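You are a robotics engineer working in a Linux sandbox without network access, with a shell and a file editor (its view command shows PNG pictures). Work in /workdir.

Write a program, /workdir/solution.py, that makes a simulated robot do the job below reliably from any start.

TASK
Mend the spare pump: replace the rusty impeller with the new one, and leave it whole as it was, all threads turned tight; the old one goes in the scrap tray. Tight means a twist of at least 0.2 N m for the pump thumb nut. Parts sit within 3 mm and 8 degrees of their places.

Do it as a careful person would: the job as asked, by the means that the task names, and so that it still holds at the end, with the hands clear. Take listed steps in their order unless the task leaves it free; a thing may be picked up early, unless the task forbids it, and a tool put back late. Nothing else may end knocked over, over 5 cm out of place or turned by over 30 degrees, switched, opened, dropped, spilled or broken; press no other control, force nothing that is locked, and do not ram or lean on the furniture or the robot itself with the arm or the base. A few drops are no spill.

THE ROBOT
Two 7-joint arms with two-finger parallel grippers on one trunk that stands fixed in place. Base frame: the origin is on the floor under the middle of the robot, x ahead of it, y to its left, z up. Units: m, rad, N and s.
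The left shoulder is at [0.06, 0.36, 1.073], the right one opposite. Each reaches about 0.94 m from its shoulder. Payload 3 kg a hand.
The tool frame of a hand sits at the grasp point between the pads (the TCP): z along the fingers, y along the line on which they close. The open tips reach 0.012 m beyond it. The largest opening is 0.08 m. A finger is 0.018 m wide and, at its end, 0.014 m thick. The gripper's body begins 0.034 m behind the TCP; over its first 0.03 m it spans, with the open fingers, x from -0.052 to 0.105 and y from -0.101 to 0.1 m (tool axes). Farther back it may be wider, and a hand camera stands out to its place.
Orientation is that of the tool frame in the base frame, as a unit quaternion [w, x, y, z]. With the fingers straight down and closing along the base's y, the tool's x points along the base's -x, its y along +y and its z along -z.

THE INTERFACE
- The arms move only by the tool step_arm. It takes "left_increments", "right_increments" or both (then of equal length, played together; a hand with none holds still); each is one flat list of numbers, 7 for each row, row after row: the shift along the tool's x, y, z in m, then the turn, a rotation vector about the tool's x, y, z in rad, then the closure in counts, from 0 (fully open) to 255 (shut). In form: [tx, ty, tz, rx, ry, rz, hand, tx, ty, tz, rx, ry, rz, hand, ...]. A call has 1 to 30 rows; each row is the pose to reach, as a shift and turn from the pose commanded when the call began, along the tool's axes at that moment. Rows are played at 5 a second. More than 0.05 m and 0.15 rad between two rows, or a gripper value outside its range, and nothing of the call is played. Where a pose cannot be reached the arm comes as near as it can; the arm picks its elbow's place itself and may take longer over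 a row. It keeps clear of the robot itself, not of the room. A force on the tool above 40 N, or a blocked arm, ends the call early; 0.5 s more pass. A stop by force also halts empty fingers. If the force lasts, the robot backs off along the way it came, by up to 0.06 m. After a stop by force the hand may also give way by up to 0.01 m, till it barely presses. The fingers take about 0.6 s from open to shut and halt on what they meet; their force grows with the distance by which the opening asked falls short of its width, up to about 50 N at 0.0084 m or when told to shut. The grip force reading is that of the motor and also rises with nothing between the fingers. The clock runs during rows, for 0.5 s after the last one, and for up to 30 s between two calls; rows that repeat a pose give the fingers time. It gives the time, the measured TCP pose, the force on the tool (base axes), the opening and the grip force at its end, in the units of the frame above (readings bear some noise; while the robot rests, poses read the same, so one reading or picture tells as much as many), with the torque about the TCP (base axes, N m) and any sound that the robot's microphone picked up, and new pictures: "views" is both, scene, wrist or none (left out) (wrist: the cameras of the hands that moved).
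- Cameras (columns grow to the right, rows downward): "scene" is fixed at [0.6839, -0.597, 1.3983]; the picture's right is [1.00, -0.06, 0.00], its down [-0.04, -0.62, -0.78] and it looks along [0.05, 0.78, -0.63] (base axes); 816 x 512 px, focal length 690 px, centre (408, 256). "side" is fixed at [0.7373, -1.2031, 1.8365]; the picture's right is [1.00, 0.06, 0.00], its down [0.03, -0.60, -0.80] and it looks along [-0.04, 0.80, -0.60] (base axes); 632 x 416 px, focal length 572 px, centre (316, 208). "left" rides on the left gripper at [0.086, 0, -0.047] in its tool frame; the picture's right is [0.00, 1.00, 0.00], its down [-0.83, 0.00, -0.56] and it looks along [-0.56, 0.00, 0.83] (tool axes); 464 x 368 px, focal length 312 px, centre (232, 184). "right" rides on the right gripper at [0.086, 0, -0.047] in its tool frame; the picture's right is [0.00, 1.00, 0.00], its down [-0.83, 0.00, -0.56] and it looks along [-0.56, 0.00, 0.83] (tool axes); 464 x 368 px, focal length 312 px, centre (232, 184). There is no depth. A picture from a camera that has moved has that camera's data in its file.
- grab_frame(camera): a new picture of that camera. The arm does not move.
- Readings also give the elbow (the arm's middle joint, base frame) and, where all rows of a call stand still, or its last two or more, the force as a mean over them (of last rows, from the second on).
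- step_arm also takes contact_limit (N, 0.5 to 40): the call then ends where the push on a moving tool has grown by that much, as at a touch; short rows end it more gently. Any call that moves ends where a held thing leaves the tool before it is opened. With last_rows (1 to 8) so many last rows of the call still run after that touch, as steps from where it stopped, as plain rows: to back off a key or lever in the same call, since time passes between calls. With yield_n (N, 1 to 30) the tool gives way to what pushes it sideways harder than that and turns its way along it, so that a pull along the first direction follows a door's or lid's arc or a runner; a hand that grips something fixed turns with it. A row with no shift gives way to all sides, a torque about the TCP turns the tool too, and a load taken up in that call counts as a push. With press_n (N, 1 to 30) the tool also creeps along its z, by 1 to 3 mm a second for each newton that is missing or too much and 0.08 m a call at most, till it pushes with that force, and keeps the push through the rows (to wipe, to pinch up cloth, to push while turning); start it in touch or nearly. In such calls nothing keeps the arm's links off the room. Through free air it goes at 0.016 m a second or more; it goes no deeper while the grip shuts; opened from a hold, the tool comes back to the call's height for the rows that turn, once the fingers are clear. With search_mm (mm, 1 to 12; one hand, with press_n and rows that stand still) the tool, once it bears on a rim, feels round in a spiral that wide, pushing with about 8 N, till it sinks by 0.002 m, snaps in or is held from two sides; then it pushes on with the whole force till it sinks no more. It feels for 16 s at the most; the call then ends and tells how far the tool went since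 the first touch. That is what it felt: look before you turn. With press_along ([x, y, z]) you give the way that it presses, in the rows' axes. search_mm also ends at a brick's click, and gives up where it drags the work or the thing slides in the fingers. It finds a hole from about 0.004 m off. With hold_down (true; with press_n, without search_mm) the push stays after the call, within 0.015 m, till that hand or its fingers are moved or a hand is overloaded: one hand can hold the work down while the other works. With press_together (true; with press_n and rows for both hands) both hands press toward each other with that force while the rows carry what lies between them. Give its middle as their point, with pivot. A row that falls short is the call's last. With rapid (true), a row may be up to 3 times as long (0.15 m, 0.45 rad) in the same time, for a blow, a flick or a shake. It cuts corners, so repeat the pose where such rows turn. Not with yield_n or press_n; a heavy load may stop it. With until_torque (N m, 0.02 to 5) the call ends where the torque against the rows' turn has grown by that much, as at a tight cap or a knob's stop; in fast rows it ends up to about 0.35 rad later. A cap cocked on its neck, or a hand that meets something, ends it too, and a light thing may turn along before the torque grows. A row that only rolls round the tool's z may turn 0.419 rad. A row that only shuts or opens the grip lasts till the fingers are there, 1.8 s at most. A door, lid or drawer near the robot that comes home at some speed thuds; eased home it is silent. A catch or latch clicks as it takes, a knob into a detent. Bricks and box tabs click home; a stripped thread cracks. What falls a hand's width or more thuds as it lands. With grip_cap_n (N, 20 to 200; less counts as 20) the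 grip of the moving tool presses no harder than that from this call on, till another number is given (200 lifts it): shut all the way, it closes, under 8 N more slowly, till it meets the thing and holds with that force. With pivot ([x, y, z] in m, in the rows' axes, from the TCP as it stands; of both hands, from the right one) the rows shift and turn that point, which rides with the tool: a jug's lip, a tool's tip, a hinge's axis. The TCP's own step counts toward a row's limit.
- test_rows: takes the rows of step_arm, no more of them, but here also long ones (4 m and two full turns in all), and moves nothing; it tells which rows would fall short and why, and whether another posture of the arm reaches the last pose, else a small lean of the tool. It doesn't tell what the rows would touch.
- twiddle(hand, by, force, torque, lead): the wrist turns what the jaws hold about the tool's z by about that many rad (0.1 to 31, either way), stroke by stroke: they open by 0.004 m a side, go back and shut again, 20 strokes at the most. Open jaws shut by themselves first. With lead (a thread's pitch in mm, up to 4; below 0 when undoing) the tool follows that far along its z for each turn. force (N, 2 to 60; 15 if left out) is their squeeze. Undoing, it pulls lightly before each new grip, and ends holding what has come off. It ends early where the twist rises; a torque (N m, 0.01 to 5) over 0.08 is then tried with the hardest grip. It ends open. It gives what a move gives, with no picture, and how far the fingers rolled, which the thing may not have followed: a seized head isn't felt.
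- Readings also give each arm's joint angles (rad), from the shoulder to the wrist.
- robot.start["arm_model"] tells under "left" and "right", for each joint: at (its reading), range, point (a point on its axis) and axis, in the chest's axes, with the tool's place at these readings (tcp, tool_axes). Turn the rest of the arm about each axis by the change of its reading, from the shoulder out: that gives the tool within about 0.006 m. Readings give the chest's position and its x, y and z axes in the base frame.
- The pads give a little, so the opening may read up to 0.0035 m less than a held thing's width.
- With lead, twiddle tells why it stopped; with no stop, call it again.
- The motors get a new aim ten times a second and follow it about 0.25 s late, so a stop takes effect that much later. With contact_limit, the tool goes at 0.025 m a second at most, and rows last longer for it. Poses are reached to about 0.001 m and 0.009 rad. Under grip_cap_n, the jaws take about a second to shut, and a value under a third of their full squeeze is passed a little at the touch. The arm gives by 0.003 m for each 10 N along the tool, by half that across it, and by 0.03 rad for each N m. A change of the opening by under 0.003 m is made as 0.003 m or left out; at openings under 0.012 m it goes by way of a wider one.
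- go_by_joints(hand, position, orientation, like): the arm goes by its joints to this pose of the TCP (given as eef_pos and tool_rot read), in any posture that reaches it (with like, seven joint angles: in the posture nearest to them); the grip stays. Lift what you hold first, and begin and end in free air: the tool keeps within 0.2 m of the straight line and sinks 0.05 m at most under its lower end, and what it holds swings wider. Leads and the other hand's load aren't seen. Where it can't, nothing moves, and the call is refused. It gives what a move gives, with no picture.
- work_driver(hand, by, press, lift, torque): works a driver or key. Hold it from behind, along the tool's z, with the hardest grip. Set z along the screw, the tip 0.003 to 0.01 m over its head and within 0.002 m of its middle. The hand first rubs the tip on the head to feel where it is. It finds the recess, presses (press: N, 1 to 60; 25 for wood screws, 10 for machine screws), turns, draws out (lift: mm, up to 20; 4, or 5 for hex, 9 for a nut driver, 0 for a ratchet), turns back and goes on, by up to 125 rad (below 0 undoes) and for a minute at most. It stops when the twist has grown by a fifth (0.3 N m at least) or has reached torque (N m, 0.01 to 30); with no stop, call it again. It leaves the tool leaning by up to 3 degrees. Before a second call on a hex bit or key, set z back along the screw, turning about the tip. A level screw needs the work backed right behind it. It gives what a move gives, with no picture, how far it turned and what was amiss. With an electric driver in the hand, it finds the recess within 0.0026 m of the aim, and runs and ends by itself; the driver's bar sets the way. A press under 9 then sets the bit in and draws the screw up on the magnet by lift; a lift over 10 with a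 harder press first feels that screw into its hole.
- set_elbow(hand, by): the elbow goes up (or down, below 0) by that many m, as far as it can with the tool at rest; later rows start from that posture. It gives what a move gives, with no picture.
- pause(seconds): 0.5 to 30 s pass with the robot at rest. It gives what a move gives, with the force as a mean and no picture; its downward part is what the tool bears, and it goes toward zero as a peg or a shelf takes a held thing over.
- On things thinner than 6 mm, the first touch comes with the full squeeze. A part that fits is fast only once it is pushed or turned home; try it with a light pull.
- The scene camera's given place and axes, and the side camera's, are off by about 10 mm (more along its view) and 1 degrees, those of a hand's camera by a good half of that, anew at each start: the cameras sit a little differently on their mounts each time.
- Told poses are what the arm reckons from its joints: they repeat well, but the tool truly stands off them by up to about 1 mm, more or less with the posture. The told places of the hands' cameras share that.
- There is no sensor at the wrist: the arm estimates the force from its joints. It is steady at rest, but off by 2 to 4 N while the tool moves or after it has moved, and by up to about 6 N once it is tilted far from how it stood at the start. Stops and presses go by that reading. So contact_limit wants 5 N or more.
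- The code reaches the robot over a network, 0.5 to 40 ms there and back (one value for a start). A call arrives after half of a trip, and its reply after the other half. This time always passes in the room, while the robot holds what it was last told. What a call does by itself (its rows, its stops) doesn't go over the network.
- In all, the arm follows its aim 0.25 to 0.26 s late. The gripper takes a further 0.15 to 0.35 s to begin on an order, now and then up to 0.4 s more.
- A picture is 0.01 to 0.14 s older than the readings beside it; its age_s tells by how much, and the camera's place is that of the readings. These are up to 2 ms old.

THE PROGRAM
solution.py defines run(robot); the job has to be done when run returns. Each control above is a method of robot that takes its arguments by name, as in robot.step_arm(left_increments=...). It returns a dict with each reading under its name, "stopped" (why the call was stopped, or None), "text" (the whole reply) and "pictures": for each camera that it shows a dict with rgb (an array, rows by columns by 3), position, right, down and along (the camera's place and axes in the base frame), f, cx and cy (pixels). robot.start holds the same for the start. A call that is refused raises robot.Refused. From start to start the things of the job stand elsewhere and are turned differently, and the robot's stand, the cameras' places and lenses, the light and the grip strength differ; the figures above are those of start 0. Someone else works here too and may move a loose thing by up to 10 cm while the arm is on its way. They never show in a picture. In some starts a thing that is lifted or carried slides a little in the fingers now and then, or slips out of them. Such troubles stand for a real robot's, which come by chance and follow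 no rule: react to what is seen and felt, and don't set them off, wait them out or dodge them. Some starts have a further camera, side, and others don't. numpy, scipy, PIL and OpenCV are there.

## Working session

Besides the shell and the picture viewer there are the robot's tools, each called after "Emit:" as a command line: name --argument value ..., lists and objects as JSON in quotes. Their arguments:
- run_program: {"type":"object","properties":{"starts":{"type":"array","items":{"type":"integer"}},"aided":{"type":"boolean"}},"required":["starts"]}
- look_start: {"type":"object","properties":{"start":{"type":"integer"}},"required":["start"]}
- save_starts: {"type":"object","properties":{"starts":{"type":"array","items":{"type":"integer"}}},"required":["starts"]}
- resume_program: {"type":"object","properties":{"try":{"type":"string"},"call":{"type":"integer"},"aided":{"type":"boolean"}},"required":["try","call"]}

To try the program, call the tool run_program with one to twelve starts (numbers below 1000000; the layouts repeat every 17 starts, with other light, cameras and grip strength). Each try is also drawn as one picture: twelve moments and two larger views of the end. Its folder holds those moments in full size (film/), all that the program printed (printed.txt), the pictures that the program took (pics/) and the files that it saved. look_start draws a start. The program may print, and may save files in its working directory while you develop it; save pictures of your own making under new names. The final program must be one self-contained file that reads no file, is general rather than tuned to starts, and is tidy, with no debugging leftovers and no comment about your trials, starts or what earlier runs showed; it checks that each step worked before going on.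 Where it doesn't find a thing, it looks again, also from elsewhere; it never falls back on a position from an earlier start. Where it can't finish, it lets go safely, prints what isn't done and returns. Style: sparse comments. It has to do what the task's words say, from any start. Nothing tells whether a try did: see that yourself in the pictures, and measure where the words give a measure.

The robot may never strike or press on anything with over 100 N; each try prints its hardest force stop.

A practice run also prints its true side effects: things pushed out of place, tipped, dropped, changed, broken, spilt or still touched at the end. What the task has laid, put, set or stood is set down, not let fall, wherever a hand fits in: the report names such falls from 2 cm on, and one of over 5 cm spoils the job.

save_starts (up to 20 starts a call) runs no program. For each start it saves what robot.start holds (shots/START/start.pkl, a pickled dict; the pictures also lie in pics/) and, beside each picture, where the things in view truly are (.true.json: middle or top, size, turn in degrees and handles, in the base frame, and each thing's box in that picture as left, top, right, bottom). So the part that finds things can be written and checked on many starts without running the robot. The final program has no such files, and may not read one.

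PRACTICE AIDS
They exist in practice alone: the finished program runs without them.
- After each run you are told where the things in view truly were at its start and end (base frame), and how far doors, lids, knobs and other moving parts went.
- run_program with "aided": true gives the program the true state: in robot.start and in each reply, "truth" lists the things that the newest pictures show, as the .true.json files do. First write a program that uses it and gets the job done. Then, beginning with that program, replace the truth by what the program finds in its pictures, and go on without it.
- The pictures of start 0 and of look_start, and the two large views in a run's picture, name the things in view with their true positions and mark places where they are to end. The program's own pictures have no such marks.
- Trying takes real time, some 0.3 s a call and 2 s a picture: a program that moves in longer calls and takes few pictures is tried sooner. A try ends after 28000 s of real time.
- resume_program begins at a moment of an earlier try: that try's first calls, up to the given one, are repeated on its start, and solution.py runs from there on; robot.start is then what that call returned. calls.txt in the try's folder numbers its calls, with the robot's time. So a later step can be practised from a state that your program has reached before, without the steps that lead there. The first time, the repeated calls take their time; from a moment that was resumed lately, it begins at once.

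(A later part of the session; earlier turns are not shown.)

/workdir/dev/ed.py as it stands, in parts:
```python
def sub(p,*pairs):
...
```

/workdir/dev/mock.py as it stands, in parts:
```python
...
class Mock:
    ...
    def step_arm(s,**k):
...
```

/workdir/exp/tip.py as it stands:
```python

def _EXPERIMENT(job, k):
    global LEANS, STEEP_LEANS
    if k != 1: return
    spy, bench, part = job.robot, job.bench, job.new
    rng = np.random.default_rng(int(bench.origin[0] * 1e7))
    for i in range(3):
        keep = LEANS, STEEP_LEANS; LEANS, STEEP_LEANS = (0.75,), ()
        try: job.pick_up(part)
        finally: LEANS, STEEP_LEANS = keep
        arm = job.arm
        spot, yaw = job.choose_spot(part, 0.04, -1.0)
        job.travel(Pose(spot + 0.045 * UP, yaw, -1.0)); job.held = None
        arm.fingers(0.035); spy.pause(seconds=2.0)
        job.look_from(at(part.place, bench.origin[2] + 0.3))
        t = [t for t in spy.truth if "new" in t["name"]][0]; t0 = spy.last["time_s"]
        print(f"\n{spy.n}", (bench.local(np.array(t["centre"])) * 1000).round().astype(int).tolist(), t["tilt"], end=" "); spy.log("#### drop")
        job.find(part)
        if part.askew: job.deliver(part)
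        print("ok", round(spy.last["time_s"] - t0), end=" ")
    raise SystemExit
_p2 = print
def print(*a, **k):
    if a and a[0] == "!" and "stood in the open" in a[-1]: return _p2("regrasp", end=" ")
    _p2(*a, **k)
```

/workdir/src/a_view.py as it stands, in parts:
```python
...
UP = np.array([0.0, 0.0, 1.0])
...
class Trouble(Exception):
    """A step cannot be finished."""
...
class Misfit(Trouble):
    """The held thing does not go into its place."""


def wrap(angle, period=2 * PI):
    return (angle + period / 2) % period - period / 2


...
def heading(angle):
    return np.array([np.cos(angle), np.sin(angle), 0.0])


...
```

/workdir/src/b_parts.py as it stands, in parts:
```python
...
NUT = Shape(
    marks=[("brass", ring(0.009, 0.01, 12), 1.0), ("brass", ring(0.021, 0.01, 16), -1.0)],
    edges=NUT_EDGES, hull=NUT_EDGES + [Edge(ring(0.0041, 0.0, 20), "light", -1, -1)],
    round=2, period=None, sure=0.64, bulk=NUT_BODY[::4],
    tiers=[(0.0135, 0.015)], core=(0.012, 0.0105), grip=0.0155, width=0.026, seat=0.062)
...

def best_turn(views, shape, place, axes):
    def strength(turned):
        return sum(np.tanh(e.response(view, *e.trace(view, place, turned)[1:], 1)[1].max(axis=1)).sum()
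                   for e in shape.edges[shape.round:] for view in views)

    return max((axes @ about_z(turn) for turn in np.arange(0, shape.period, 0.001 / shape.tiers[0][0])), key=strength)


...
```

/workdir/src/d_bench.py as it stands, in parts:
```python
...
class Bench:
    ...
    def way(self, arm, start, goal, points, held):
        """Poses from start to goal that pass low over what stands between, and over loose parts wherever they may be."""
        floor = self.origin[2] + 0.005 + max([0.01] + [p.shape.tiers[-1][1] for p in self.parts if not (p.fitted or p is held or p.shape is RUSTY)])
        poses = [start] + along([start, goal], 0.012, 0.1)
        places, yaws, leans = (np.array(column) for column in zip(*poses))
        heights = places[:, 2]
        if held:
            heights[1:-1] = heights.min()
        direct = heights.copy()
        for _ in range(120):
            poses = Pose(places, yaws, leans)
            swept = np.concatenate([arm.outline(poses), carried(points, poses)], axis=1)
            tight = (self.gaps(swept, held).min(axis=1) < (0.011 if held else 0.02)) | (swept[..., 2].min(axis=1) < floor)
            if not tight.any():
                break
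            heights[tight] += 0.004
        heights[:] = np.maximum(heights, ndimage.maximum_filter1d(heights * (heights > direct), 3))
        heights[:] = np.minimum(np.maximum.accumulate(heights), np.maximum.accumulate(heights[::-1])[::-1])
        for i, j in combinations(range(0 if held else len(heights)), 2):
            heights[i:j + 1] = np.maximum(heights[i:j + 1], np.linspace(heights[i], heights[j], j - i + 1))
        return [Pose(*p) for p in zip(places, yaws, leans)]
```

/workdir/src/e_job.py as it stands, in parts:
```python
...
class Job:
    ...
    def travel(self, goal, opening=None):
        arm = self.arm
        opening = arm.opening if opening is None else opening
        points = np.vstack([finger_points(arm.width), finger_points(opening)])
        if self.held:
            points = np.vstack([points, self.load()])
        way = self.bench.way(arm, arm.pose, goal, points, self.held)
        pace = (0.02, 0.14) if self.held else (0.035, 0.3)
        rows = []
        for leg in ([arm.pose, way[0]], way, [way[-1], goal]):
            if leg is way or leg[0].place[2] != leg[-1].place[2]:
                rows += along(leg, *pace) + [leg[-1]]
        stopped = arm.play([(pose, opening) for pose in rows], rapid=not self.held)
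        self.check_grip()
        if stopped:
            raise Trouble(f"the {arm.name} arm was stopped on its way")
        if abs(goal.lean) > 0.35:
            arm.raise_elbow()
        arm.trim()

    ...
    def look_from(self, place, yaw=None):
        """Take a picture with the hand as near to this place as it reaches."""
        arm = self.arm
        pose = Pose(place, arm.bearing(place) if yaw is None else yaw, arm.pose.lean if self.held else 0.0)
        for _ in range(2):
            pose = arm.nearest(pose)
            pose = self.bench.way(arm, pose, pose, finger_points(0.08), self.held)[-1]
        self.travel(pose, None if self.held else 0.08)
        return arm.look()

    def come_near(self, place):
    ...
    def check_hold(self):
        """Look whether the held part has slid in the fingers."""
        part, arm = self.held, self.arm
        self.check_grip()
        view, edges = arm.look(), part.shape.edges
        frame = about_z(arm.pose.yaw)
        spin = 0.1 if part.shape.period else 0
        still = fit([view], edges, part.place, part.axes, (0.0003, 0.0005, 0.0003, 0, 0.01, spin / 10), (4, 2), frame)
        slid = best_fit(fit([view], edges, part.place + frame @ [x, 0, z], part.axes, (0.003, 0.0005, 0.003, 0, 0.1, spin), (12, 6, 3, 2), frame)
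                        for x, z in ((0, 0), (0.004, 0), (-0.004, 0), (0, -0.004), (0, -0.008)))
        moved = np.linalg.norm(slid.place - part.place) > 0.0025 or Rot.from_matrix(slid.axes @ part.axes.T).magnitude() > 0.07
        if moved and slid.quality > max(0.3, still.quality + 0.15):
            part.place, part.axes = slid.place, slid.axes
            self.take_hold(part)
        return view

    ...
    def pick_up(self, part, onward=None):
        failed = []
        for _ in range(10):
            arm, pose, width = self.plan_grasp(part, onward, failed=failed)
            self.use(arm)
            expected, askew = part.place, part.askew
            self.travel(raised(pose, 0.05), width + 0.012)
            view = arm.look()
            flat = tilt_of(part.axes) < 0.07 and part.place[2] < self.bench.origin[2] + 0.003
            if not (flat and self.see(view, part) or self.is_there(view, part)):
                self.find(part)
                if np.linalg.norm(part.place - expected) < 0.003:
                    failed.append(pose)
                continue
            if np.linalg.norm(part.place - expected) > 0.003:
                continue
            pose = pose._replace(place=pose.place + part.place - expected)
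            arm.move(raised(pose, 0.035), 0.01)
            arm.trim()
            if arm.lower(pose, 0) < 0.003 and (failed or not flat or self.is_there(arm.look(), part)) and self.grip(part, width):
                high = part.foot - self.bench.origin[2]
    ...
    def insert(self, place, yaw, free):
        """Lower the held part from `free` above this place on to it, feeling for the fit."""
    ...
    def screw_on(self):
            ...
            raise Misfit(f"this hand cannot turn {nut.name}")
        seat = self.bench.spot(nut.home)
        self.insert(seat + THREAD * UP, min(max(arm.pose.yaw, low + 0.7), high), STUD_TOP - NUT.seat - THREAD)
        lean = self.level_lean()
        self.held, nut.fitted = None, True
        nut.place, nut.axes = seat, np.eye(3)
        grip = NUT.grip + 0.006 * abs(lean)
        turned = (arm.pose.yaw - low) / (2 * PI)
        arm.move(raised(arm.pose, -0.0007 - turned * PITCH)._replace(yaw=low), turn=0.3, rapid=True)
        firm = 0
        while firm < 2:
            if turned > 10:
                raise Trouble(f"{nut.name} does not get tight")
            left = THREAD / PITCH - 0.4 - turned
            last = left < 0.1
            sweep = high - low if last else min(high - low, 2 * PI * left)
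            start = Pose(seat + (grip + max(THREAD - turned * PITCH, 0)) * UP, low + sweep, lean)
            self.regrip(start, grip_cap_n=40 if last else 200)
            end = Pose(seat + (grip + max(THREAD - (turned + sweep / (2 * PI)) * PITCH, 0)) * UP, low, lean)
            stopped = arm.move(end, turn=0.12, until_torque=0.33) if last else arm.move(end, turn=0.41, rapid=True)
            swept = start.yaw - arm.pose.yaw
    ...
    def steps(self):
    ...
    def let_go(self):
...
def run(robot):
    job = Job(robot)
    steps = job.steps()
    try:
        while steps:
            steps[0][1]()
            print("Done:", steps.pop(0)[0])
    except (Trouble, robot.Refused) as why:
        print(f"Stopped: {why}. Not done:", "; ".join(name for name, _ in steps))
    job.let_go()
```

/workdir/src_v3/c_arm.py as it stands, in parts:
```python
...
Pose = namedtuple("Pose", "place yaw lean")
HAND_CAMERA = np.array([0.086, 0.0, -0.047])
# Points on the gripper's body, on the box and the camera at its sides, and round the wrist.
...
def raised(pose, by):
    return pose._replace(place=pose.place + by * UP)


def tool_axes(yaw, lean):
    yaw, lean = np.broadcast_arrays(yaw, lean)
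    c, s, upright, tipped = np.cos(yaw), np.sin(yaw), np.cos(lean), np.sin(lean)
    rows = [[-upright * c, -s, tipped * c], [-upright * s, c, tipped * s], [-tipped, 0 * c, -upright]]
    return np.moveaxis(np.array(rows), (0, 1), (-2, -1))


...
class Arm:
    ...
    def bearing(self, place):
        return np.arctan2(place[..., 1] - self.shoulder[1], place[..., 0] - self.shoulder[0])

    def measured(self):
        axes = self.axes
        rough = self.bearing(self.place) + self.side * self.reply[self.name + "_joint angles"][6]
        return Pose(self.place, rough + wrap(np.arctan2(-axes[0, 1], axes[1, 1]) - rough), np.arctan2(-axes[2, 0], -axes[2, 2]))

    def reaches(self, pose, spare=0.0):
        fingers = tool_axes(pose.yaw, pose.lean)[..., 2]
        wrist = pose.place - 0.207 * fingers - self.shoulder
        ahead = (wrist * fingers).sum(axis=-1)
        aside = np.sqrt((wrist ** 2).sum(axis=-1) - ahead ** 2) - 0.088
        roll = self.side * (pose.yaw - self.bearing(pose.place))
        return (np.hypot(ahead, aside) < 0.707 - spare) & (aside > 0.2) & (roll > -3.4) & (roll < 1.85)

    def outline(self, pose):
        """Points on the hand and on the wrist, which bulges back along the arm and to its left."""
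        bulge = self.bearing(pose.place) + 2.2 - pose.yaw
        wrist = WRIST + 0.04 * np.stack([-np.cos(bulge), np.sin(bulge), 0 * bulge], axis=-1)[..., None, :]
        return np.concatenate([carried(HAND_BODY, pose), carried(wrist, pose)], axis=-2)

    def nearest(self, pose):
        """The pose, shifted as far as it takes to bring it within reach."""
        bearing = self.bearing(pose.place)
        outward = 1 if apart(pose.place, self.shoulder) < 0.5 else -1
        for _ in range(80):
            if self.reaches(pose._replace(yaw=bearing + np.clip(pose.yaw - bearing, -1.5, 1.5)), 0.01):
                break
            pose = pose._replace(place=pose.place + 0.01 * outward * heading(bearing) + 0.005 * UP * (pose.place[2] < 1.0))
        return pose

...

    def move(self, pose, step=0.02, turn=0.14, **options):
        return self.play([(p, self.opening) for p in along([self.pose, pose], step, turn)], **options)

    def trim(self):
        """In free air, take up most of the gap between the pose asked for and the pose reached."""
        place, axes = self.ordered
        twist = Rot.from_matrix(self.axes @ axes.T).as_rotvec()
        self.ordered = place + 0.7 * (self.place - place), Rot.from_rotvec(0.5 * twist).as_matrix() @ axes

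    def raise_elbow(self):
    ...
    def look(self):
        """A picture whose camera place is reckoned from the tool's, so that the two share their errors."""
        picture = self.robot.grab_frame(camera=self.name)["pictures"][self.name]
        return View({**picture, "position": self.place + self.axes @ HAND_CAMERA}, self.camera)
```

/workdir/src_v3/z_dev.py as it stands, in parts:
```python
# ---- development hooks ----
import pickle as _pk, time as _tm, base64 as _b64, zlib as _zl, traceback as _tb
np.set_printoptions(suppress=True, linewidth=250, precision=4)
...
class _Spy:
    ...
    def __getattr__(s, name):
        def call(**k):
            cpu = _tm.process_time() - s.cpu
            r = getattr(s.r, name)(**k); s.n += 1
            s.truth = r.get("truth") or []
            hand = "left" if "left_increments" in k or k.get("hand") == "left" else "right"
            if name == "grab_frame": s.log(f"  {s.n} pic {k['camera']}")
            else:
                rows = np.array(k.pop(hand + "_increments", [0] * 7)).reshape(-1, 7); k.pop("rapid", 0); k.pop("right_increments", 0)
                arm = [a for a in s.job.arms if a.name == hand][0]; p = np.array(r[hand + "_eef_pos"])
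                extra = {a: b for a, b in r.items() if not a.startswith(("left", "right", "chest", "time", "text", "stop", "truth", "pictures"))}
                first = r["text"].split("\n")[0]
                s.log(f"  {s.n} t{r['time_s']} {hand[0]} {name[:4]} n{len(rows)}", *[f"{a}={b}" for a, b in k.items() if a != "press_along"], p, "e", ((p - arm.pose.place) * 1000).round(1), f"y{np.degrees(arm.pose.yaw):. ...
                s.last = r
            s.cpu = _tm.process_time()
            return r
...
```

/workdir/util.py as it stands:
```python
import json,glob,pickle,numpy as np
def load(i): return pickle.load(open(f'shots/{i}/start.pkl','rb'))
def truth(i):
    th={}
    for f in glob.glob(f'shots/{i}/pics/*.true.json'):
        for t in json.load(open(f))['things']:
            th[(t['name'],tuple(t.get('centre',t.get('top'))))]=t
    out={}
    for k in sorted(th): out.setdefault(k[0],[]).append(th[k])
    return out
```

```bash
cd /workdir && cat dev/ed.py; cat dev/mock.py; cat exp/slips.py
```

```text
def sub(p,*pairs):
    p='/workdir/src/'+p; s=open(p).read()
    for old,new in zip(pairs[::2],pairs[1::2]):
        if isinstance(old,tuple):
            i=s.index(old[0]); j=s.index(old[1],i); s=s[:i]+new+s[j:]
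        else:
            assert s.count(old)==1,(s.count(old),old); s=s.replace(old,new)
    open(p,'w').write(s)
from lib import *
import lib, time
from util import load, truth
class Mock:
    class Refused(Exception): pass
    def __init__(s,st):
        s.start=st; s.r=dict(st); s.t=0; s.n=0; s.pics=0; s.turn=0
        s.P={n:(np.array(st[n+'_eef_pos']),Rot.from_quat(np.roll(st[n+'_tool_rot'],-1)).as_matrix()) for n in ('left','right')}
    def pause(s,seconds): pass
    def grab_frame(s,camera): s.pics+=1; return s.start
    def step_arm(s,**k):
        n='left' if 'left_increments' in k else 'right'; rows=np.array(k[n+'_increments']).reshape(-1,7); assert 1<=len(rows)<=30
        a=np.vstack([np.zeros(7),rows]); m=3 if k.get('rapid') else 1
        assert np.linalg.norm(np.diff(a[:,:3],axis=0),axis=1).max()<=.05*m
        R=Rot.from_rotvec(a[:,3:6]); assert (R[:-1].inv()*R[1:]).magnitude().max()<=.15*m
        p,A=s.P[n]; s.P[n]=p,A=p+A@rows[-1,:3],A@R[-1].as_matrix(); s.t+=.5+.2*len(rows); s.n+=1
        s.r=dict(s.r); s.r[n+'_eef_pos']=p; s.r[n+'_tool_rot']=np.roll(Rot.from_matrix(A).as_quat(),1); s.r['stopped']=None
        j=s.job; near=min((q for q in j.bench.parts if q.place is not None),key=lambda q:np.linalg.norm(q.place+q.shape.grip*UP-p),default=None)
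        s.r[n+'_gripper_width']=.08*(1-rows[-1,6]/255) or (j.held or near).shape.width
        arm=[a for a in j.arms if a.name==n][0]
        s.r[n+'_joint angles']=[0]*6+[arm.side*(arm.pose.yaw-arm.bearing(p))]
        if 'until_torque' in k:
            s.r['stopped']='torque'; arm_y=arm.pose.yaw+R[-1].magnitude()
            s.P[n]=p,A=p,A@R[-1].as_matrix().T; s.r[n+'_tool_rot']=np.roll(Rot.from_matrix(A).as_quat(),1); s.r[n+'_joint angles']=s.q
        s.q=s.r[n+'_joint angles']
        return s.r
def go(i,move=None):
    st=load(i); T=truth(i); c=at(T['rusty impeller'][0]['centre'],.74); y=np.radians(T['rusty impeller'][0]['yaw'])
    rb=Mock(st); j=rb.job=Job(rb); b=j.bench; notes=[]
    V=[]
    for n in ('scene','side'):
        v=View(st['pictures'][n],Camera()); p,_,_=best_of(*scan(v,PUMP_MARKS,c,.1,.002,[y])); v.place=v.place+c-p; V.append(v)
    Arm.look=lambda s:(rb.grab_frame(0),V[0])[1]
    def fp(): b.set_pump(c,y); b.find_leaflet(V[0]); b.chart(V[1])
    j.find_pump=fp; lib.match_pump=lambda *a:1; lib.calibrate=lambda s,o,yy:(c,y)
    def ft(v): b.tray=at(T['scrap tray'][0]['centre'],.74),y
    j.find_tray=ft
    def see(v,p):
        if p.place is None: p.place=at(T['new impeller'][0]['centre'],.74)
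        p.place=at(p.place,.74); return True
    j.see=see; j.is_there=j.is_seated=lambda *p:True; j.is_scrapped=lambda:True
    class NV: share=lambda *a:0
    j.check_hold=lambda:(j.check_grip(),NV())[1]
    Arm.lower=lambda s,pose,beyond:(s.move(pose,.004),0)[1]
    play=Arm.__dict__.get('_play') or Arm.play; Arm._play=play
    def chk(s,steps,**o):
        if not all(p is None or s.reaches(p,-.008) for p,_ in steps): notes.append('UNREACH:'+sys._getframe(1).f_code.co_name+'<'+sys._getframe(2).f_code.co_name)
        return play(s,steps,**o)
    Arm.play=chk
    for name,f in j.steps():
        try: f()
        except Trouble as e: notes.append('FAIL '+str(e)); break
        if name.startswith('take off'):
            p=[p for p in b.parts if name.endswith(p.name)][0]
            x=j.stroke_room(j.arm,p,j.arm.pose.lean) if p.shape is NUT else (0,0,0)
            notes.append(f"{j.arm.name[0]}{j.arm.pose.lean:.2f} {np.degrees(x[2]-x[1]):.0f} ({b.local(p.place)[0]:.2f},{b.local(p.place)[1]:.2f})")
        elif not name.startswith('look'): notes.append(f"{j.arm.name[0]}{j.arm.pose.lean:.2f}".replace('-0.00','').replace('0.00',''))
    print(i,f'{rb.t:.0f}s {rb.n}c {rb.pics}p lf{b.leaflet:.3f}',*notes,sep='|')
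    return j
if __name__=='__main__':
    t0=time.time()
    for i in range(int(sys.argv[1]),17,2): go(i)
    print(time.time()-t0)

_travel, _play, _deliver = Job.travel, Arm.play, Job.deliver
def _t(self, goal, opening=None):
    part, spy = self.held, self.robot
    if not part or part.askew or self.slips >= _MOST[part.name.split()[0]] or apart(goal.place, self.arm.place) < 0.03: return _travel(self, goal, opening)
    self.slips += 1; arm = self.arm
    def play(steps, **o):
        del arm.play
        k = self.rng.integers(0, len(steps))
        arm.play(steps[:k] + [(p, self.hold.width + 0.008) for p, _ in steps[k:k + 3]])
        part.place = arm.place + arm.axes @ self.hold.place; self.held = None
        arm.fingers(self.hold.width + 0.012); spy.pause(seconds=1.0)
        self.look_from(at(part.place, self.bench.origin[2] + 0.3))
        key = part.name.replace("thumb ", "").split()[0]
        T = [t for t in spy.truth if key in t["name"] and "centre" in t and all(np.linalg.norm(np.array(t["centre"]) - q.middle) > 0.007 for q in self.nuts if q is not part and q.place is not None)]
        t = min(T, key=lambda t: apart(t["centre"], part.place), default=None)
        mm = lambda p: ",".join(str(round(1000 * v)) for v in self.bench.local(np.array(p)))
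        print(f"\n{spy.n}", key, mm(part.place), "->", t and f'{mm(t["centre"])} t{t["tilt"]}', end=" "); spy.log("#### drop", key)
        if t and t["centre"][2] < 0.7: raise Trouble("floor")
        e = Lost("dropped"); e.seen = 1
        raise e
    arm.play = play
    return _travel(self, goal, opening)
def _d(self, part, *a):
    if part in self.gone: return
    self.slips = 0
    try: _deliver(self, part, *a)
    except Trouble as e:
        print("FAIL", self.robot.n, e, end=" ")
        if part.shape is not NUT or self.held or part.fitted or part.place[2] > 0.79: raise
        self.gone.append(part)
Job.travel, Job.deliver = _t, _d
_MOST = dict(thumb=1, cover=2, rusty=2, new=2)
def _EXPERIMENT(job, k):
    if not hasattr(job, "rng"): job.rng = np.random.default_rng(int(abs(job.arm.place[0]) * 1e7) + k); job.gone = []
_p2 = print
def print(*a, **k):
    if a and a[0] == "!" and "stood in the open" in a[-1]: return _p2("regrasp", end=" ")
    _p2(*a, **k)
```

```bash
cd /workdir && cp -r src src_v3b && cat > tmp/e1.py <<'E'
import sys; sys.path.insert(0,'/workdir/dev')
from ed import sub
sub('a_view.py',
'''    return np.array([np.cos(angle), np.sin(angle), 0.0])
''','''    return np.stack([np.cos(angle), np.sin(angle), 0.0 * angle], axis=-1)
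''',
'''    """The held thing does not go into its place."""
''','''    """The held thing does not go into its place."""


class OutOfReach(Misfit):
    """The arm has fallen short of its goal."""
''')
sub('c_arm.py',
('    def reaches(self','    def outline'),
'''    def overreach(self, pose, spare):
        """1 where the wrist would be too far from the shoulder, -1 where too near, else 0."""
        fingers = tool_axes(pose.yaw, pose.lean)[..., 2]
        wrist = pose.place - 0.207 * fingers - self.shoulder
        ahead = (wrist * fingers).sum(axis=-1)
        aside = np.sqrt((wrist ** 2).sum(axis=-1) - ahead ** 2) - 0.088
        return 1.0 * (np.hypot(ahead, aside) > 0.707 - spare) - (aside < 0.2)

    def reaches(self, pose, spare=0.0):
        roll = self.side * (pose.yaw - self.bearing(pose.place))
        return (self.overreach(pose, spare) == 0) & (roll > -3.4) & (roll < 1.85)

''',
('        bearing = self.bearing(pose.place)\n        outward','    def move(self'),
'''        outward = heading(self.bearing(pose.place))
        for _ in range(80):
            beyond = self.overreach(pose, 0.01)
            if not beyond:
                break
            pose = pose._replace(place=pose.place - 0.01 * beyond * outward + 0.005 * UP * (pose.place[2] < 1.0))
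        return pose

    def play(self, steps, **options):
        """Play (pose, opening) rows, where no pose means standing still; tells why they were stopped."""
        for first in range(0, len(steps), 30):
            place, axes = origin, frame = self.ordered
            goal, rows = self.pose, []
            for pose, opening in steps[first:first + 30]:
                if pose is not None:
                    goal, place, axes = pose, pose.place, tool_axes(pose.yaw, pose.lean)
                closure = round(255 * max(0, 1 - opening / 0.08))
                rows += [*frame.T @ (place - origin), *Rot.from_matrix(frame.T @ axes).as_rotvec(), closure]
            self.reply = self.robot.step_arm(**{self.name + "_increments": [round(float(v), 7) for v in rows]}, **options)
            self.ordered, self.pose, self.opening = (place, axes), goal, opening
            stopped, gap = self.reply["stopped"], np.linalg.norm(self.place - place)
            if not stopped and "press_n" not in options and (gap > 0.015 or angle_between(self.axes, axes) > 0.1):
                stopped = FELL_SHORT
            if stopped and "row's line" in stopped:
                way = place - origin
                place = origin + way * np.clip((self.place - origin) @ way / (way @ way + 1e-12), 0, 1)
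                self.ordered, self.pose = (place, axes), goal._replace(place=place)
            elif stopped or "press_n" in options or gap > 0.006:
                self.ordered, self.pose = (self.place, self.axes), self.measured()
            if stopped:
                return stopped
        return None

''',
'''        twist = Rot.from_matrix(self.axes @ axes.T).as_rotvec()
        self.ordered = place + 0.7 * (self.place - place), Rot.from_rotvec(0.5 * twist).as_matrix() @ axes
''','''        twist = Rot.from_matrix(self.axes @ axes.T).as_rotvec()
        self.ordered = self.place + 0.3 * np.clip(place - self.place, -0.002, 0.002), Rot.from_rotvec(0.5 * twist).as_matrix() @ axes
''',
'''HAND_CAMERA = np''','''FELL_SHORT = "fell short"
HAND_CAMERA = np''')
sub('b_parts.py','''def best_turn(''','''def angle_between(axes, others):
    return Rot.from_matrix(axes @ others.T).magnitude()


def best_turn(''')
sub('d_bench.py',
'''            if not tight.any():
                break
            heights[tight] += 0.004
''','''            beyond = np.pad(arm.overreach(poses, 0.0)[1:-1], 1)
            if not (tight.any() or beyond.any()):
                break
            heights[tight] += 0.004
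            places -= 0.004 * beyond[:, None] * heading(arm.bearing(places))
''')
sub('e_job.py',
'''        if stopped:
            raise Trouble(f"the {arm.name} arm was stopped on its way")
''','''        if stopped:
            raise (OutOfReach if stopped == FELL_SHORT else Trouble)(f"the {arm.name} arm did not get through")
''',
'''        self.travel(pose, None if self.held else 0.08)
        return arm.look()
''','''        with suppress(OutOfReach):
            self.travel(pose, None if self.held else 0.08)
        return arm.look()
''',
'Rot.from_matrix(slid.axes @ part.axes.T).magnitude()','angle_between(slid.axes, part.axes)',
'''            self.travel(raised(pose, 0.05), width + 0.012)
            view = arm.look()
''','''            try:
                self.travel(raised(pose, 0.05), width + 0.012)
            except OutOfReach:
                failed.append(pose)
                continue
            view = arm.look()
''',
'''turn=0.3, rapid=True)
        firm = 0
''','''turn=0.3, rapid=True)
        arm.fingers(NUT.width + 0.012)
        arm.trim()
        firm = 0
''',
'''    job.let_go()''','''    with suppress(robot.Refused):
        job.let_go()''')
E
python3 tmp/e1.py && grep -n "arm.pose.place\b" src/z_dev.py | head -3; cat dev/lib.py | head -30
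```

```text
28:                s.log(f"  {s.n} t{r['time_s']} {hand[0]} {name[:4]} n{len(rows)}", *[f"{a}={b}" for a, b in k.items() if a != "press_along"], p, "e", ((p - arm.pose.place) * 1000).round(1), f"y{np.degrees(arm.pose.yaw):.0f} l{arm.pose.lean:.2f} F", r[hand + "_ft_force"], "w", r[hand + "_gripper_width"], f"cpu{cpu:.1f}" if cpu > .5 else "", s.near(p), extra or "", (r["stopped"] or "").split(";")[0][8:] or (first if "short" in first else ""))
import sys; sys.path[:0]=['.','src','dev']
from data import *
from mont import mont
import glob
np.set_printoptions(suppress=True,linewidth=200,legacy='1.25')
for f in sorted(glob.glob('/workdir/src/[a-y]_*.py')): exec(compile(open(f).read(),f,'exec'))
View.rgb=property(lambda v:v.maps['colour']**2)
def draw(v,E,P,A,k=2,half=None):
    im=cv2.resize(v.rgb[...,::-1].astype(np.uint8),None,fx=k,fy=k,interpolation=cv2.INTER_CUBIC)
    M=match_all(v,E,P,A,2)
    for q,w,u in zip(M[1],M[3],v.project(P+M[0]@A.T)):
        cv2.circle(im,tuple(np.rint((u+.5)*k-.5).clip(-9,9999).astype(int).tolist()),1,(0,0,255),-1)
        if w>.1: cv2.circle(im,tuple(np.rint((q+.5)*k-.5).astype(int).tolist()),1,(0,255,0),-1)
    if half: im=cv2.getRectSubPix(im,(2*half*k,2*half*k),tuple((v.project(P+M[0].mean(0)@A.T)*k).tolist()))
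    return im
def offs(v,E,P,A): return [round(float(np.median(np.r_[-misses(v,m,P,A)[m[3]>.3],0])),2) for m in (e.match(v,P,A,2) for e in E)]
import json,re,os
def pic(run,n):
    f=glob.glob(f'runs/{run}/pics/{n:03d}_*.png')[0]; d=json.load(open(f[:-4]+'.json'))
    d['rgb']=cv2.imread(f)[...,::-1]; d['name']=f[:-4].split('_')[-1]; return d
def state(run,k=None):
    fs=sorted(glob.glob(f'runs/{run}/state*.pkl'),key=lambda f:int(re.findall(r'(\d+)\.pkl',f)[0]))
    return pickle.load(open(fs[-1] if k is None else f'runs/{run}/state{k}.pkl','rb'))
def view(run,n):
    d=pic(run,n); cam=Camera()
    if d['name'] in('left','right'): vars(cam).update(state(run)['arms'][d['name']=='left']['camera'])
    return View(d,cam)
def pics(run):
    "call number -> picture dict with the camera place taken from the TCP"
    L=[l for l in open(f'runs/{run}/log.txt') if re.match(r'\s+\d+ ',l)]
```

```bash
cd /workdir && python3 - <<'E'
import sys; sys.path.insert(0,'/workdir/dev')
from ed import sub
sub('z_dev.py','''p = np.array(r[hand + "_eef_pos"])
''','''p = np.array(r[hand + "_eef_pos"]); goal = _sys._getframe(1).f_locals.get("goal", arm.pose)
''','((p - arm.pose.place) * 1000).round(1), f"y{np.degrees(arm.pose.yaw):.0f} l{arm.pose.lean:.2f} F"','((p - goal.place) * 1000).round(1), f"y{np.degrees(goal.yaw):.0f} l{goal.lean:.2f} F"',
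'import pickle as _pk,','import sys as _sys, pickle as _pk,',
'''                first = r["text"].split("\\n")[0]
''','''                first = " ".join("short:" + a for a in r if a.startswith(hand + " hand"))
                if first: print("!", s.n, first)
''')
E
sed -i 's/j.see=see; /j.see=see; b.is_clear=lambda *a:True; /' dev/mock.py
python3 - <<'E'
s=open('/workdir/dev/mock.py').read()
s=s.replace("arm.side*(arm.pose.yaw-arm.bearing(p))","arm.side*(sys._getframe(1).f_locals['goal'].yaw-arm.bearing(p))")
open('/workdir/dev/mock.py','w').write(s)
E
(python3 dev/mock.py 0 > tmp/m0.txt 2>&1 &  python3 dev/mock.py 1 > tmp/m1.txt 2>&1; wait); cat tmp/m0.txt tmp/m1.txt; python3 build.py exp=exp/tip.py
```

```text
0|547s 226c 28p lf0.178|l0.00 292 (-0.15,-0.16)|l0.00 292 (-0.19,-0.11)|l0.00 292 (-0.26,-0.09)|l0.00 0 (-0.00,-0.15)|l|r|r|l|l|l
2|537s 223c 28p lf0.157|r-0.00 292 (0.14,-0.05)|r-0.00 292 (-0.21,-0.14)|r-0.00 292 (0.21,-0.06)|r0.00 0 (-0.08,-0.15)|r|r|r|r|r|r
4|536s 223c 28p lf0.136|r-0.00 292 (0.18,-0.08)|r-0.00 292 (-0.21,-0.15)|r-0.00 292 (0.14,-0.03)|r0.00 0 (0.01,-0.15)|r|r|r|r|r|r
6|568s 273c 28p lf0.109|r0.00 292 (0.18,-0.08)|r0.00 292 (-0.19,-0.14)|r0.00 105 (0.14,-0.03)|r0.00 0 (0.02,-0.14)|r|r|r|r|r|r
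8|571s 263c 28p lf0.112|r-0.00 292 (0.18,-0.08)|r-0.00 292 (-0.13,-0.14)|r-0.00 120 (0.14,-0.03)|r0.00 0 (-0.00,-0.14)|r|r0.08|r|r|r|r
10|574s 265c 28p lf0.112|r0.00 292 (0.17,-0.10)|r0.00 292 (-0.13,-0.15)|r0.00 120 (0.13,-0.15)|r-0.00 0 (0.00,-0.15)|r|r|r|r|r|r
12|536s 223c 28p lf0.127|r-0.00 292 (0.18,-0.08)|r-0.00 292 (-0.14,-0.14)|r-0.00 292 (0.19,0.00)|r0.00 0 (-0.01,-0.14)|r|r|r|r|r|r
14|573s 285c 28p lf0.103|r0.00 292 (0.17,-0.10)|r0.00 292 (-0.16,-0.15)|r0.24 90 (0.13,-0.04)|r0.00 0 (-0.03,-0.15)|r|r|r|r0.24|r|r
16|537s 223c 28p lf0.148|r0.00 292 (0.14,-0.05)|r0.00 292 (-0.13,-0.14)|r0.00 292 (0.16,-0.12)|r-0.00 0 (0.00,-0.15)|r|r|r|r|r|r
118.93869876861572
1|536s 223c 28p lf0.160|r0.00 292 (0.14,-0.05)|r0.00 292 (-0.21,-0.15)|r0.00 292 (0.17,-0.12)|r-0.00 0 (0.01,-0.15)|r|r|r|r|r|r
3|537s 223c 28p lf0.118|r-0.00 292 (0.18,-0.00)|r-0.00 292 (-0.13,-0.14)|r-0.00 292 (0.21,-0.08)|r0.00 0 (0.00,-0.14)|r|r|r|r|r|r
5|585s 291c 28p lf0.103|r0.00 292 (0.19,-0.05)|r0.00 292 (-0.13,-0.15)|r0.00 90 (0.12,-0.07)|r0.00 0 (-0.00,-0.14)|l|r|r|r|r|r
7|540s 223c 28p lf0.130|r0.00 292 (0.13,-0.14)|r0.00 292 (-0.13,-0.15)|r0.00 292 (0.20,-0.13)|r-0.00 0 (-0.00,-0.15)|r|r|r|r|r|r
9|580s 277c 28p lf0.133|r0.00 292 (0.21,-0.13)|r0.00 292 (-0.19,-0.13)|r0.24 98 (0.13,-0.04)|r-0.00 0 (-0.06,-0.15)|r|r|r|r0.24|r|r
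11|576s 275c 28p lf0.106|l0.00 292 (-0.11,-0.15)|l0.00 292 (-0.16,-0.11)|l0.00 105 (0.11,-0.04)|l0.00 0 (-0.00,-0.15)|l|r|r|r|r|r
13|537s 223c 28p lf0.139|r0.00 292 (0.14,-0.05)|r0.00 292 (-0.13,-0.15)|r0.00 292 (0.17,-0.12)|r0.00 0 (0.00,-0.15)|r|r|r|r|r|r
15|586s 295c 28p lf0.097|r0.00 292 (0.14,-0.05)|r0.00 292 (-0.13,-0.14)|r0.08 90 (0.21,-0.06)|r0.00 0 (0.00,-0.14)|r|r|r|r|r|r
95.81164693832397
1593 lines
```

Emit:
run_program --starts '[3,4,13]' --aided true

```text
start 3: the program crashed; ended at 126 s after 78 calls; force stops 0; side effects: sp impeller is still touched; picture: runs/025_start3/film.png
truly, at the start (base frame, m): new impeller middle [0.726, -0.285, 0.758], turned 115.0 degrees; clear pump cover middle [0.704, -0.13, 0.812], turned -45.0 degrees; pump thumb nut middle [0.738, -0.097, 0.809], turned -45.0 degrees; pump thumb nut middle [0.64, -0.123, 0.809], turned -45.0 degrees; pump thumb nut middle [0.712, -0.194, 0.809], turned -45.0 degrees; rusty impeller middle [0.697, -0.138, 0.791], turned -45.0 degrees; scrap top [0.53, 0.064, 0.744], turned -45.0 degrees; scrap tray middle [0.53, 0.064, 0.755], turned -45.0 degrees; leaflet middle [0.881, -0.027, 0.873], turned -48.0 degrees
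truly, at the end (base frame, m): new impeller middle [0.831, -0.345, 0.818], turned 167.0 degrees; clear pump cover middle [0.704, -0.13, 0.812], turned -45.0 degrees; pump thumb nut middle [0.738, -0.097, 0.809], turned -45.0 degrees; pump thumb nut middle [0.64, -0.123, 0.809], turned -45.0 degrees; pump thumb nut middle [0.712, -0.194, 0.809], turned -45.0 degrees; rusty impeller middle [0.697, -0.138, 0.791], turned -45.0 degrees; scrap top [0.53, 0.064, 0.744], turned -45.0 degrees; blue end cap middle [1.05, -0.428, 0.752], turned -45.0 degrees; orange core sleeve middle [1.032, -0.608, 0.792], turned -45.0 degrees; leaflet middle [0.881, -0.027, 0.873], turned -48.0 degrees; clear pressure barrel middle [1.131, -0.495, 0.806], turned -45.0 degrees
0 ! 47 short:right hand out of reach, approached as far as the arm can
! 55 short:right hand out of reach, approached as far as the arm can

59 [235, -61, 20] 132 ! 69 short:right hand out of reach, approached as far as the arm can
regrasp regrasp ! 77 short:right hand out of reach, approached as far as the arm can
Traceback (most recent call last):
  File "solution.py", line 1567, in run
    try: _real_run(_Spy(robot))
         ~~~~~~~~~^^^^^^^^^^^^^
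  File "solution.py", line 1441, in run
    steps[0][1]()
    ~~~~~~~~~~~^^
  File "solution.py", line 1553, in g
    if "_EXPERIMENT" in globals(): _EXPERIMENT(self, k)
                                   ~~~~~~~~~~~^^^^^^^^^
  File "solution.py", line 1587, in _EXPERIMENT
    if part.askew: job.deliver(part)
                   ~~~~~~~~~~~^^^^^^
  File "solution.py", line 1214, in deliver
    self.put_aside()
    ~~~~~~~~~~~~~~^^
  File "solution.py", line 1500, in g
    try: r = f(self, *a, **k)
             ~^^^^^^^^^^^^^^^
  File "solution.py", line 1190, in put_aside
    if attempt > 4 or self.hold is hold and self.bench.is_clear(view, spot, part):
                                            ~~~~~~~~~~~~~~~~~~~^^^^^^^^^^^^^^^^^^
  File "solution.py", line 683, in is_clear
    taken = points[sum(view.sample(kind, view.project(points), 0.0) for kind in ("brass", "red")) > 0.6]
                   ~~~^^^^^^^^^^^^^^^^^^^^^^^^^^^^^^^^^^^^^^^^^^^^^^^^^^^^^^^^^^^^^^^^^^^^^^^^^^^
  File "solution.py", line 683, in <genexpr>
    taken = points[sum(view.sample(kind, view.project(points), 0.0) for kind in ("brass", "red")) > 0.6]
                       ~~~~~~~~~~~^^^^^^^^^^^^^^^^^^^^^^^^^^^^^^^^^
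  File "solution.py", line 142, in sample
    grid = np.clip(pixels, -9, 9999).astype(np.float32).reshape(len(pixels), -1, 2)
ValueError: cannot reshape array of size 0 into shape (0,newaxis,2)

start 4: the program crashed; ended at 202 s after 123 calls; force stops 0; side effects: sp impeller is still touched; picture: runs/025_start4/film.png
truly, at the start (base frame, m): new impeller middle [0.484, -0.047, 0.758], turned 18.0 degrees; clear pump cover middle [0.669, -0.024, 0.812], turned -45.0 degrees; pump thumb nut middle [0.702, 0.009, 0.809], turned -45.0 degrees; pump thumb nut middle [0.605, -0.017, 0.809], turned -45.0 degrees; pump thumb nut middle [0.676, -0.088, 0.809], turned -45.0 degrees; rusty impeller middle [0.661, -0.032, 0.791], turned -45.0 degrees; scrap top [0.495, 0.17, 0.744], turned -45.0 degrees; scrap tray middle [0.495, 0.17, 0.755], turned -45.0 degrees; leaflet middle [0.818, 0.146, 0.873], turned -51.0 degrees
truly, at the end (base frame, m): new impeller middle [0.717, -0.156, 0.818], turned 87.0 degrees; clear pump cover middle [0.669, -0.024, 0.812], turned -45.0 degrees; pump thumb nut middle [0.702, 0.009, 0.809], turned -45.0 degrees; pump thumb nut middle [0.605, -0.017, 0.809], turned -45.0 degrees; pump thumb nut middle [0.676, -0.088, 0.809], turned -45.0 degrees; rusty impeller middle [0.661, -0.032, 0.791], turned -45.0 degrees; scrap top [0.495, 0.17, 0.744], turned -45.0 degrees; leaflet middle [0.818, 0.146, 0.873], turned -51.0 degrees; scrap tray middle [0.495, 0.17, 0.755], turned -45.0 degrees
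0 ! 47 short:right hand out of reach, approached as far as the arm can
! 55 short:right hand out of reach, approached as far as the arm can

59 [140, -159, 19] 132 ! 69 short:right hand out of reach, approached as far as the arm can
regrasp regrasp ! 76 short:right hand out of reach, approached as far as the arm can
ok 48 ! 92 short:right hand out of reach, approached as far as the arm can
! 100 short:right hand out of reach, approached as far as the arm can

104 [152, -50, 19] 132 ! 114 short:right hand out of reach, approached as far as the arm can
regrasp regrasp ! 122 short:right hand out of reach, approached as far as the arm can
Traceback (most recent call last):
  File "solution.py", line 1567, in run
    try: _real_run(_Spy(robot))
         ~~~~~~~~~^^^^^^^^^^^^^
  File "solution.py", line 1441, in run
    steps[0][1]()
    ~~~~~~~~~~~^^
  File "solution.py", line 1553, in g
    if "_EXPERIMENT" in globals(): _EXPERIMENT(self, k)
                                   ~~~~~~~~~~~^^^^^^^^^
  File "solution.py", line 1587, in _EXPERIMENT
    if part.askew: job.deliver(part)
                   ~~~~~~~~~~~^^^^^^
  File "solution.py", line 1214, in deliver
    self.put_aside()
    ~~~~~~~~~~~~~~^^
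  File "solution.py", line 1500, in g
    try: r = f(self, *a, **k)
             ~^^^^^^^^^^^^^^^
  File "solution.py", line 1190, in put_aside
    if attempt > 4 or self.hold is hold and self.bench.is_clear(view, spot, part):
                                            ~~~~~~~~~~~~~~~~~~~^^^^^^^^^^^^^^^^^^
  File "solution.py", line 683, in is_clear
    taken = points[sum(view.sample(kind, view.project(points), 0.0) for kind in ("brass", "red")) > 0.6]
                   ~~~^^^^^^^^^^^^^^^^^^^^^^^^^^^^^^^^^^^^^^^^^^^^^^^^^^^^^^^^^^^^^^^^^^^^^^^^^^^
  File "solution.py", line 683, in <genexpr>
    taken = points[sum(view.sample(kind, view.project(points), 0.0) for kind in ("brass", "red")) > 0.6]
                       ~~~~~~~~~~~^^^^^^^^^^^^^^^^^^^^^^^^^^^^^^^^^
  File "solution.py", line 142, in sample
    grid = np.clip(pixels, -9, 9999).astype(np.float32).reshape(len(pixels), -1, 2)
ValueError: cannot reshape array of size 0 into shape (0,newaxis,2)

start 13: the program ran to its end; ended at 305 s after 195 calls; force stops 2, the hardest at 40 N; side effects: none; picture: runs/025_start13/film.png
truly, at the start (base frame, m): new impeller middle [0.809, -0.192, 0.758], turned -71.0 degrees; clear pump cover middle [0.669, -0.024, 0.812], turned -45.0 degrees; pump thumb nut middle [0.702, 0.009, 0.809], turned -45.0 degrees; pump thumb nut middle [0.605, -0.017, 0.809], turned -45.0 degrees; pump thumb nut middle [0.676, -0.088, 0.809], turned -45.0 degrees; rusty impeller middle [0.661, -0.032, 0.791], turned -45.0 degrees; scrap top [0.495, 0.17, 0.744], turned -45.0 degrees; leaflet middle [0.729, 0.217, 0.873], turned -45.0 degrees; scrap tray middle [0.495, 0.17, 0.755], turned -45.0 degrees
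truly, at the end (base frame, m): new impeller middle [0.669, -0.21, 0.758], turned -134.0 degrees; clear pump cover middle [0.669, -0.024, 0.812], turned -45.0 degrees; pump thumb nut middle [0.702, 0.009, 0.809], turned -45.0 degrees; pump thumb nut middle [0.605, -0.017, 0.809], turned -45.0 degrees; pump thumb nut middle [0.676, -0.088, 0.809], turned -45.0 degrees; rusty impeller middle [0.661, -0.032, 0.791], turned -45.0 degrees; scrap top [0.495, 0.17, 0.744], turned -45.0 degrees; steel top platen middle [0.933, -0.424, 0.77], turned -45.0 degrees; orange core sleeve middle [0.997, -0.502, 0.792], turned -45.0 degrees; leaflet middle [0.729, 0.217, 0.873], turned -45.0 degrees
0 ! 47 short:right hand out of reach, approached as far as the arm can
no: 51 is_there new impeller
! 63 short:right hand out of reach, approached as far as the arm can
! 70 short:right hand out of reach, approached as far as the arm can

74 [117, -88, 19] 132 ! 84 short:right hand out of reach, approached as far as the arm can
regrasp regrasp ! 91 short:right hand out of reach, approached as far as the arm can
ok 43 ! 107 short:right hand out of reach, approached as far as the arm can
! 115 short:right hand out of reach, approached as far as the arm can

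119 [112, -93, 19] 132 ! 129 short:right hand out of reach, approached as far as the arm can
regrasp regrasp ! 136 short:right hand out of reach, approached as far as the arm can
ok 43 ! 152 short:right hand out of reach, approached as far as the arm can
! 160 short:right hand out of reach, approached as far as the arm can

164 [126, -131, 19] 132 ! 174 short:right hand out of reach, approached as far as the arm can
regrasp regrasp ! 181 short:right hand out of reach, approached as far as the arm can
ok 43
```

```bash
cd /workdir && grep -n "force" runs/025_start13/log.txt | cut -c1-260; grep -n "force" runs/025_start13/calls.txt | head
```

```text
24:  21 t25.4 l step n14 contact_limit=6 [ 0.6606 -0.0321  0.8451] e [-0.4  0.2 21.1] y-33 l0.00 F [1.8, 0.1, 0.0] w 0.0204    in row 9 (left hand): the force on the tool changed by as much as was asked
44:  39 t50.6 r step n14 contact_limit=6 [ 0.6611 -0.0327  0.8438] e [-0.1 -0.4 18.7] y29 l0.00 F [-0.9, -2.5, 0.9] w 0.0204    in row 10 (right hand): the force on the tool changed by as much as was asked
122:  94 t142.7 r step n12 contact_limit=6 [ 0.676  -0.188   0.7717] e [ 0.3 -0.1  8.1] y30 l0.76 F [-0.6, -1.5, 0.8] w 0.0655  T[ 15.   10.  -11.7] y-98.0 t60  in row 11 (right hand): the force on the tool changed by as much as was asked
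183:  139 t218.6 r step n12 contact_limit=6 [ 0.6681 -0.1954  0.7607] e [-0.5 -0.4  5.2] y22 l0.69 F [-1.6, -4.5, -3.4] w 0.0655  T[ 9.9  5.4 -6.7] y-124.0 t26  in row 12 (right hand): the force on the tool passed its limit at 40 N (the readings are from after
184:  140 t219.2 r step n8 [ 0.6685 -0.1947  0.7604] e [ 0.4  0.7 -0.3] y22 l0.65 F [0.8, 1.5, -0.2] w 0.0756    in row 1 (right hand): the force on the tool passed its limit at 40 N (the readings are from after the stop)
244:  184 t292.6 r step n12 contact_limit=6 [ 0.6683 -0.2086  0.7627] e [-0.4  0.5  7.8] y15 l0.68 F [-0.1, -2.1, -3.0] w 0.0655  T[11.7  3.6 -6.7] y-127.0 t32  in row 11 (right hand): the force on the tool changed by as much as was asked
```

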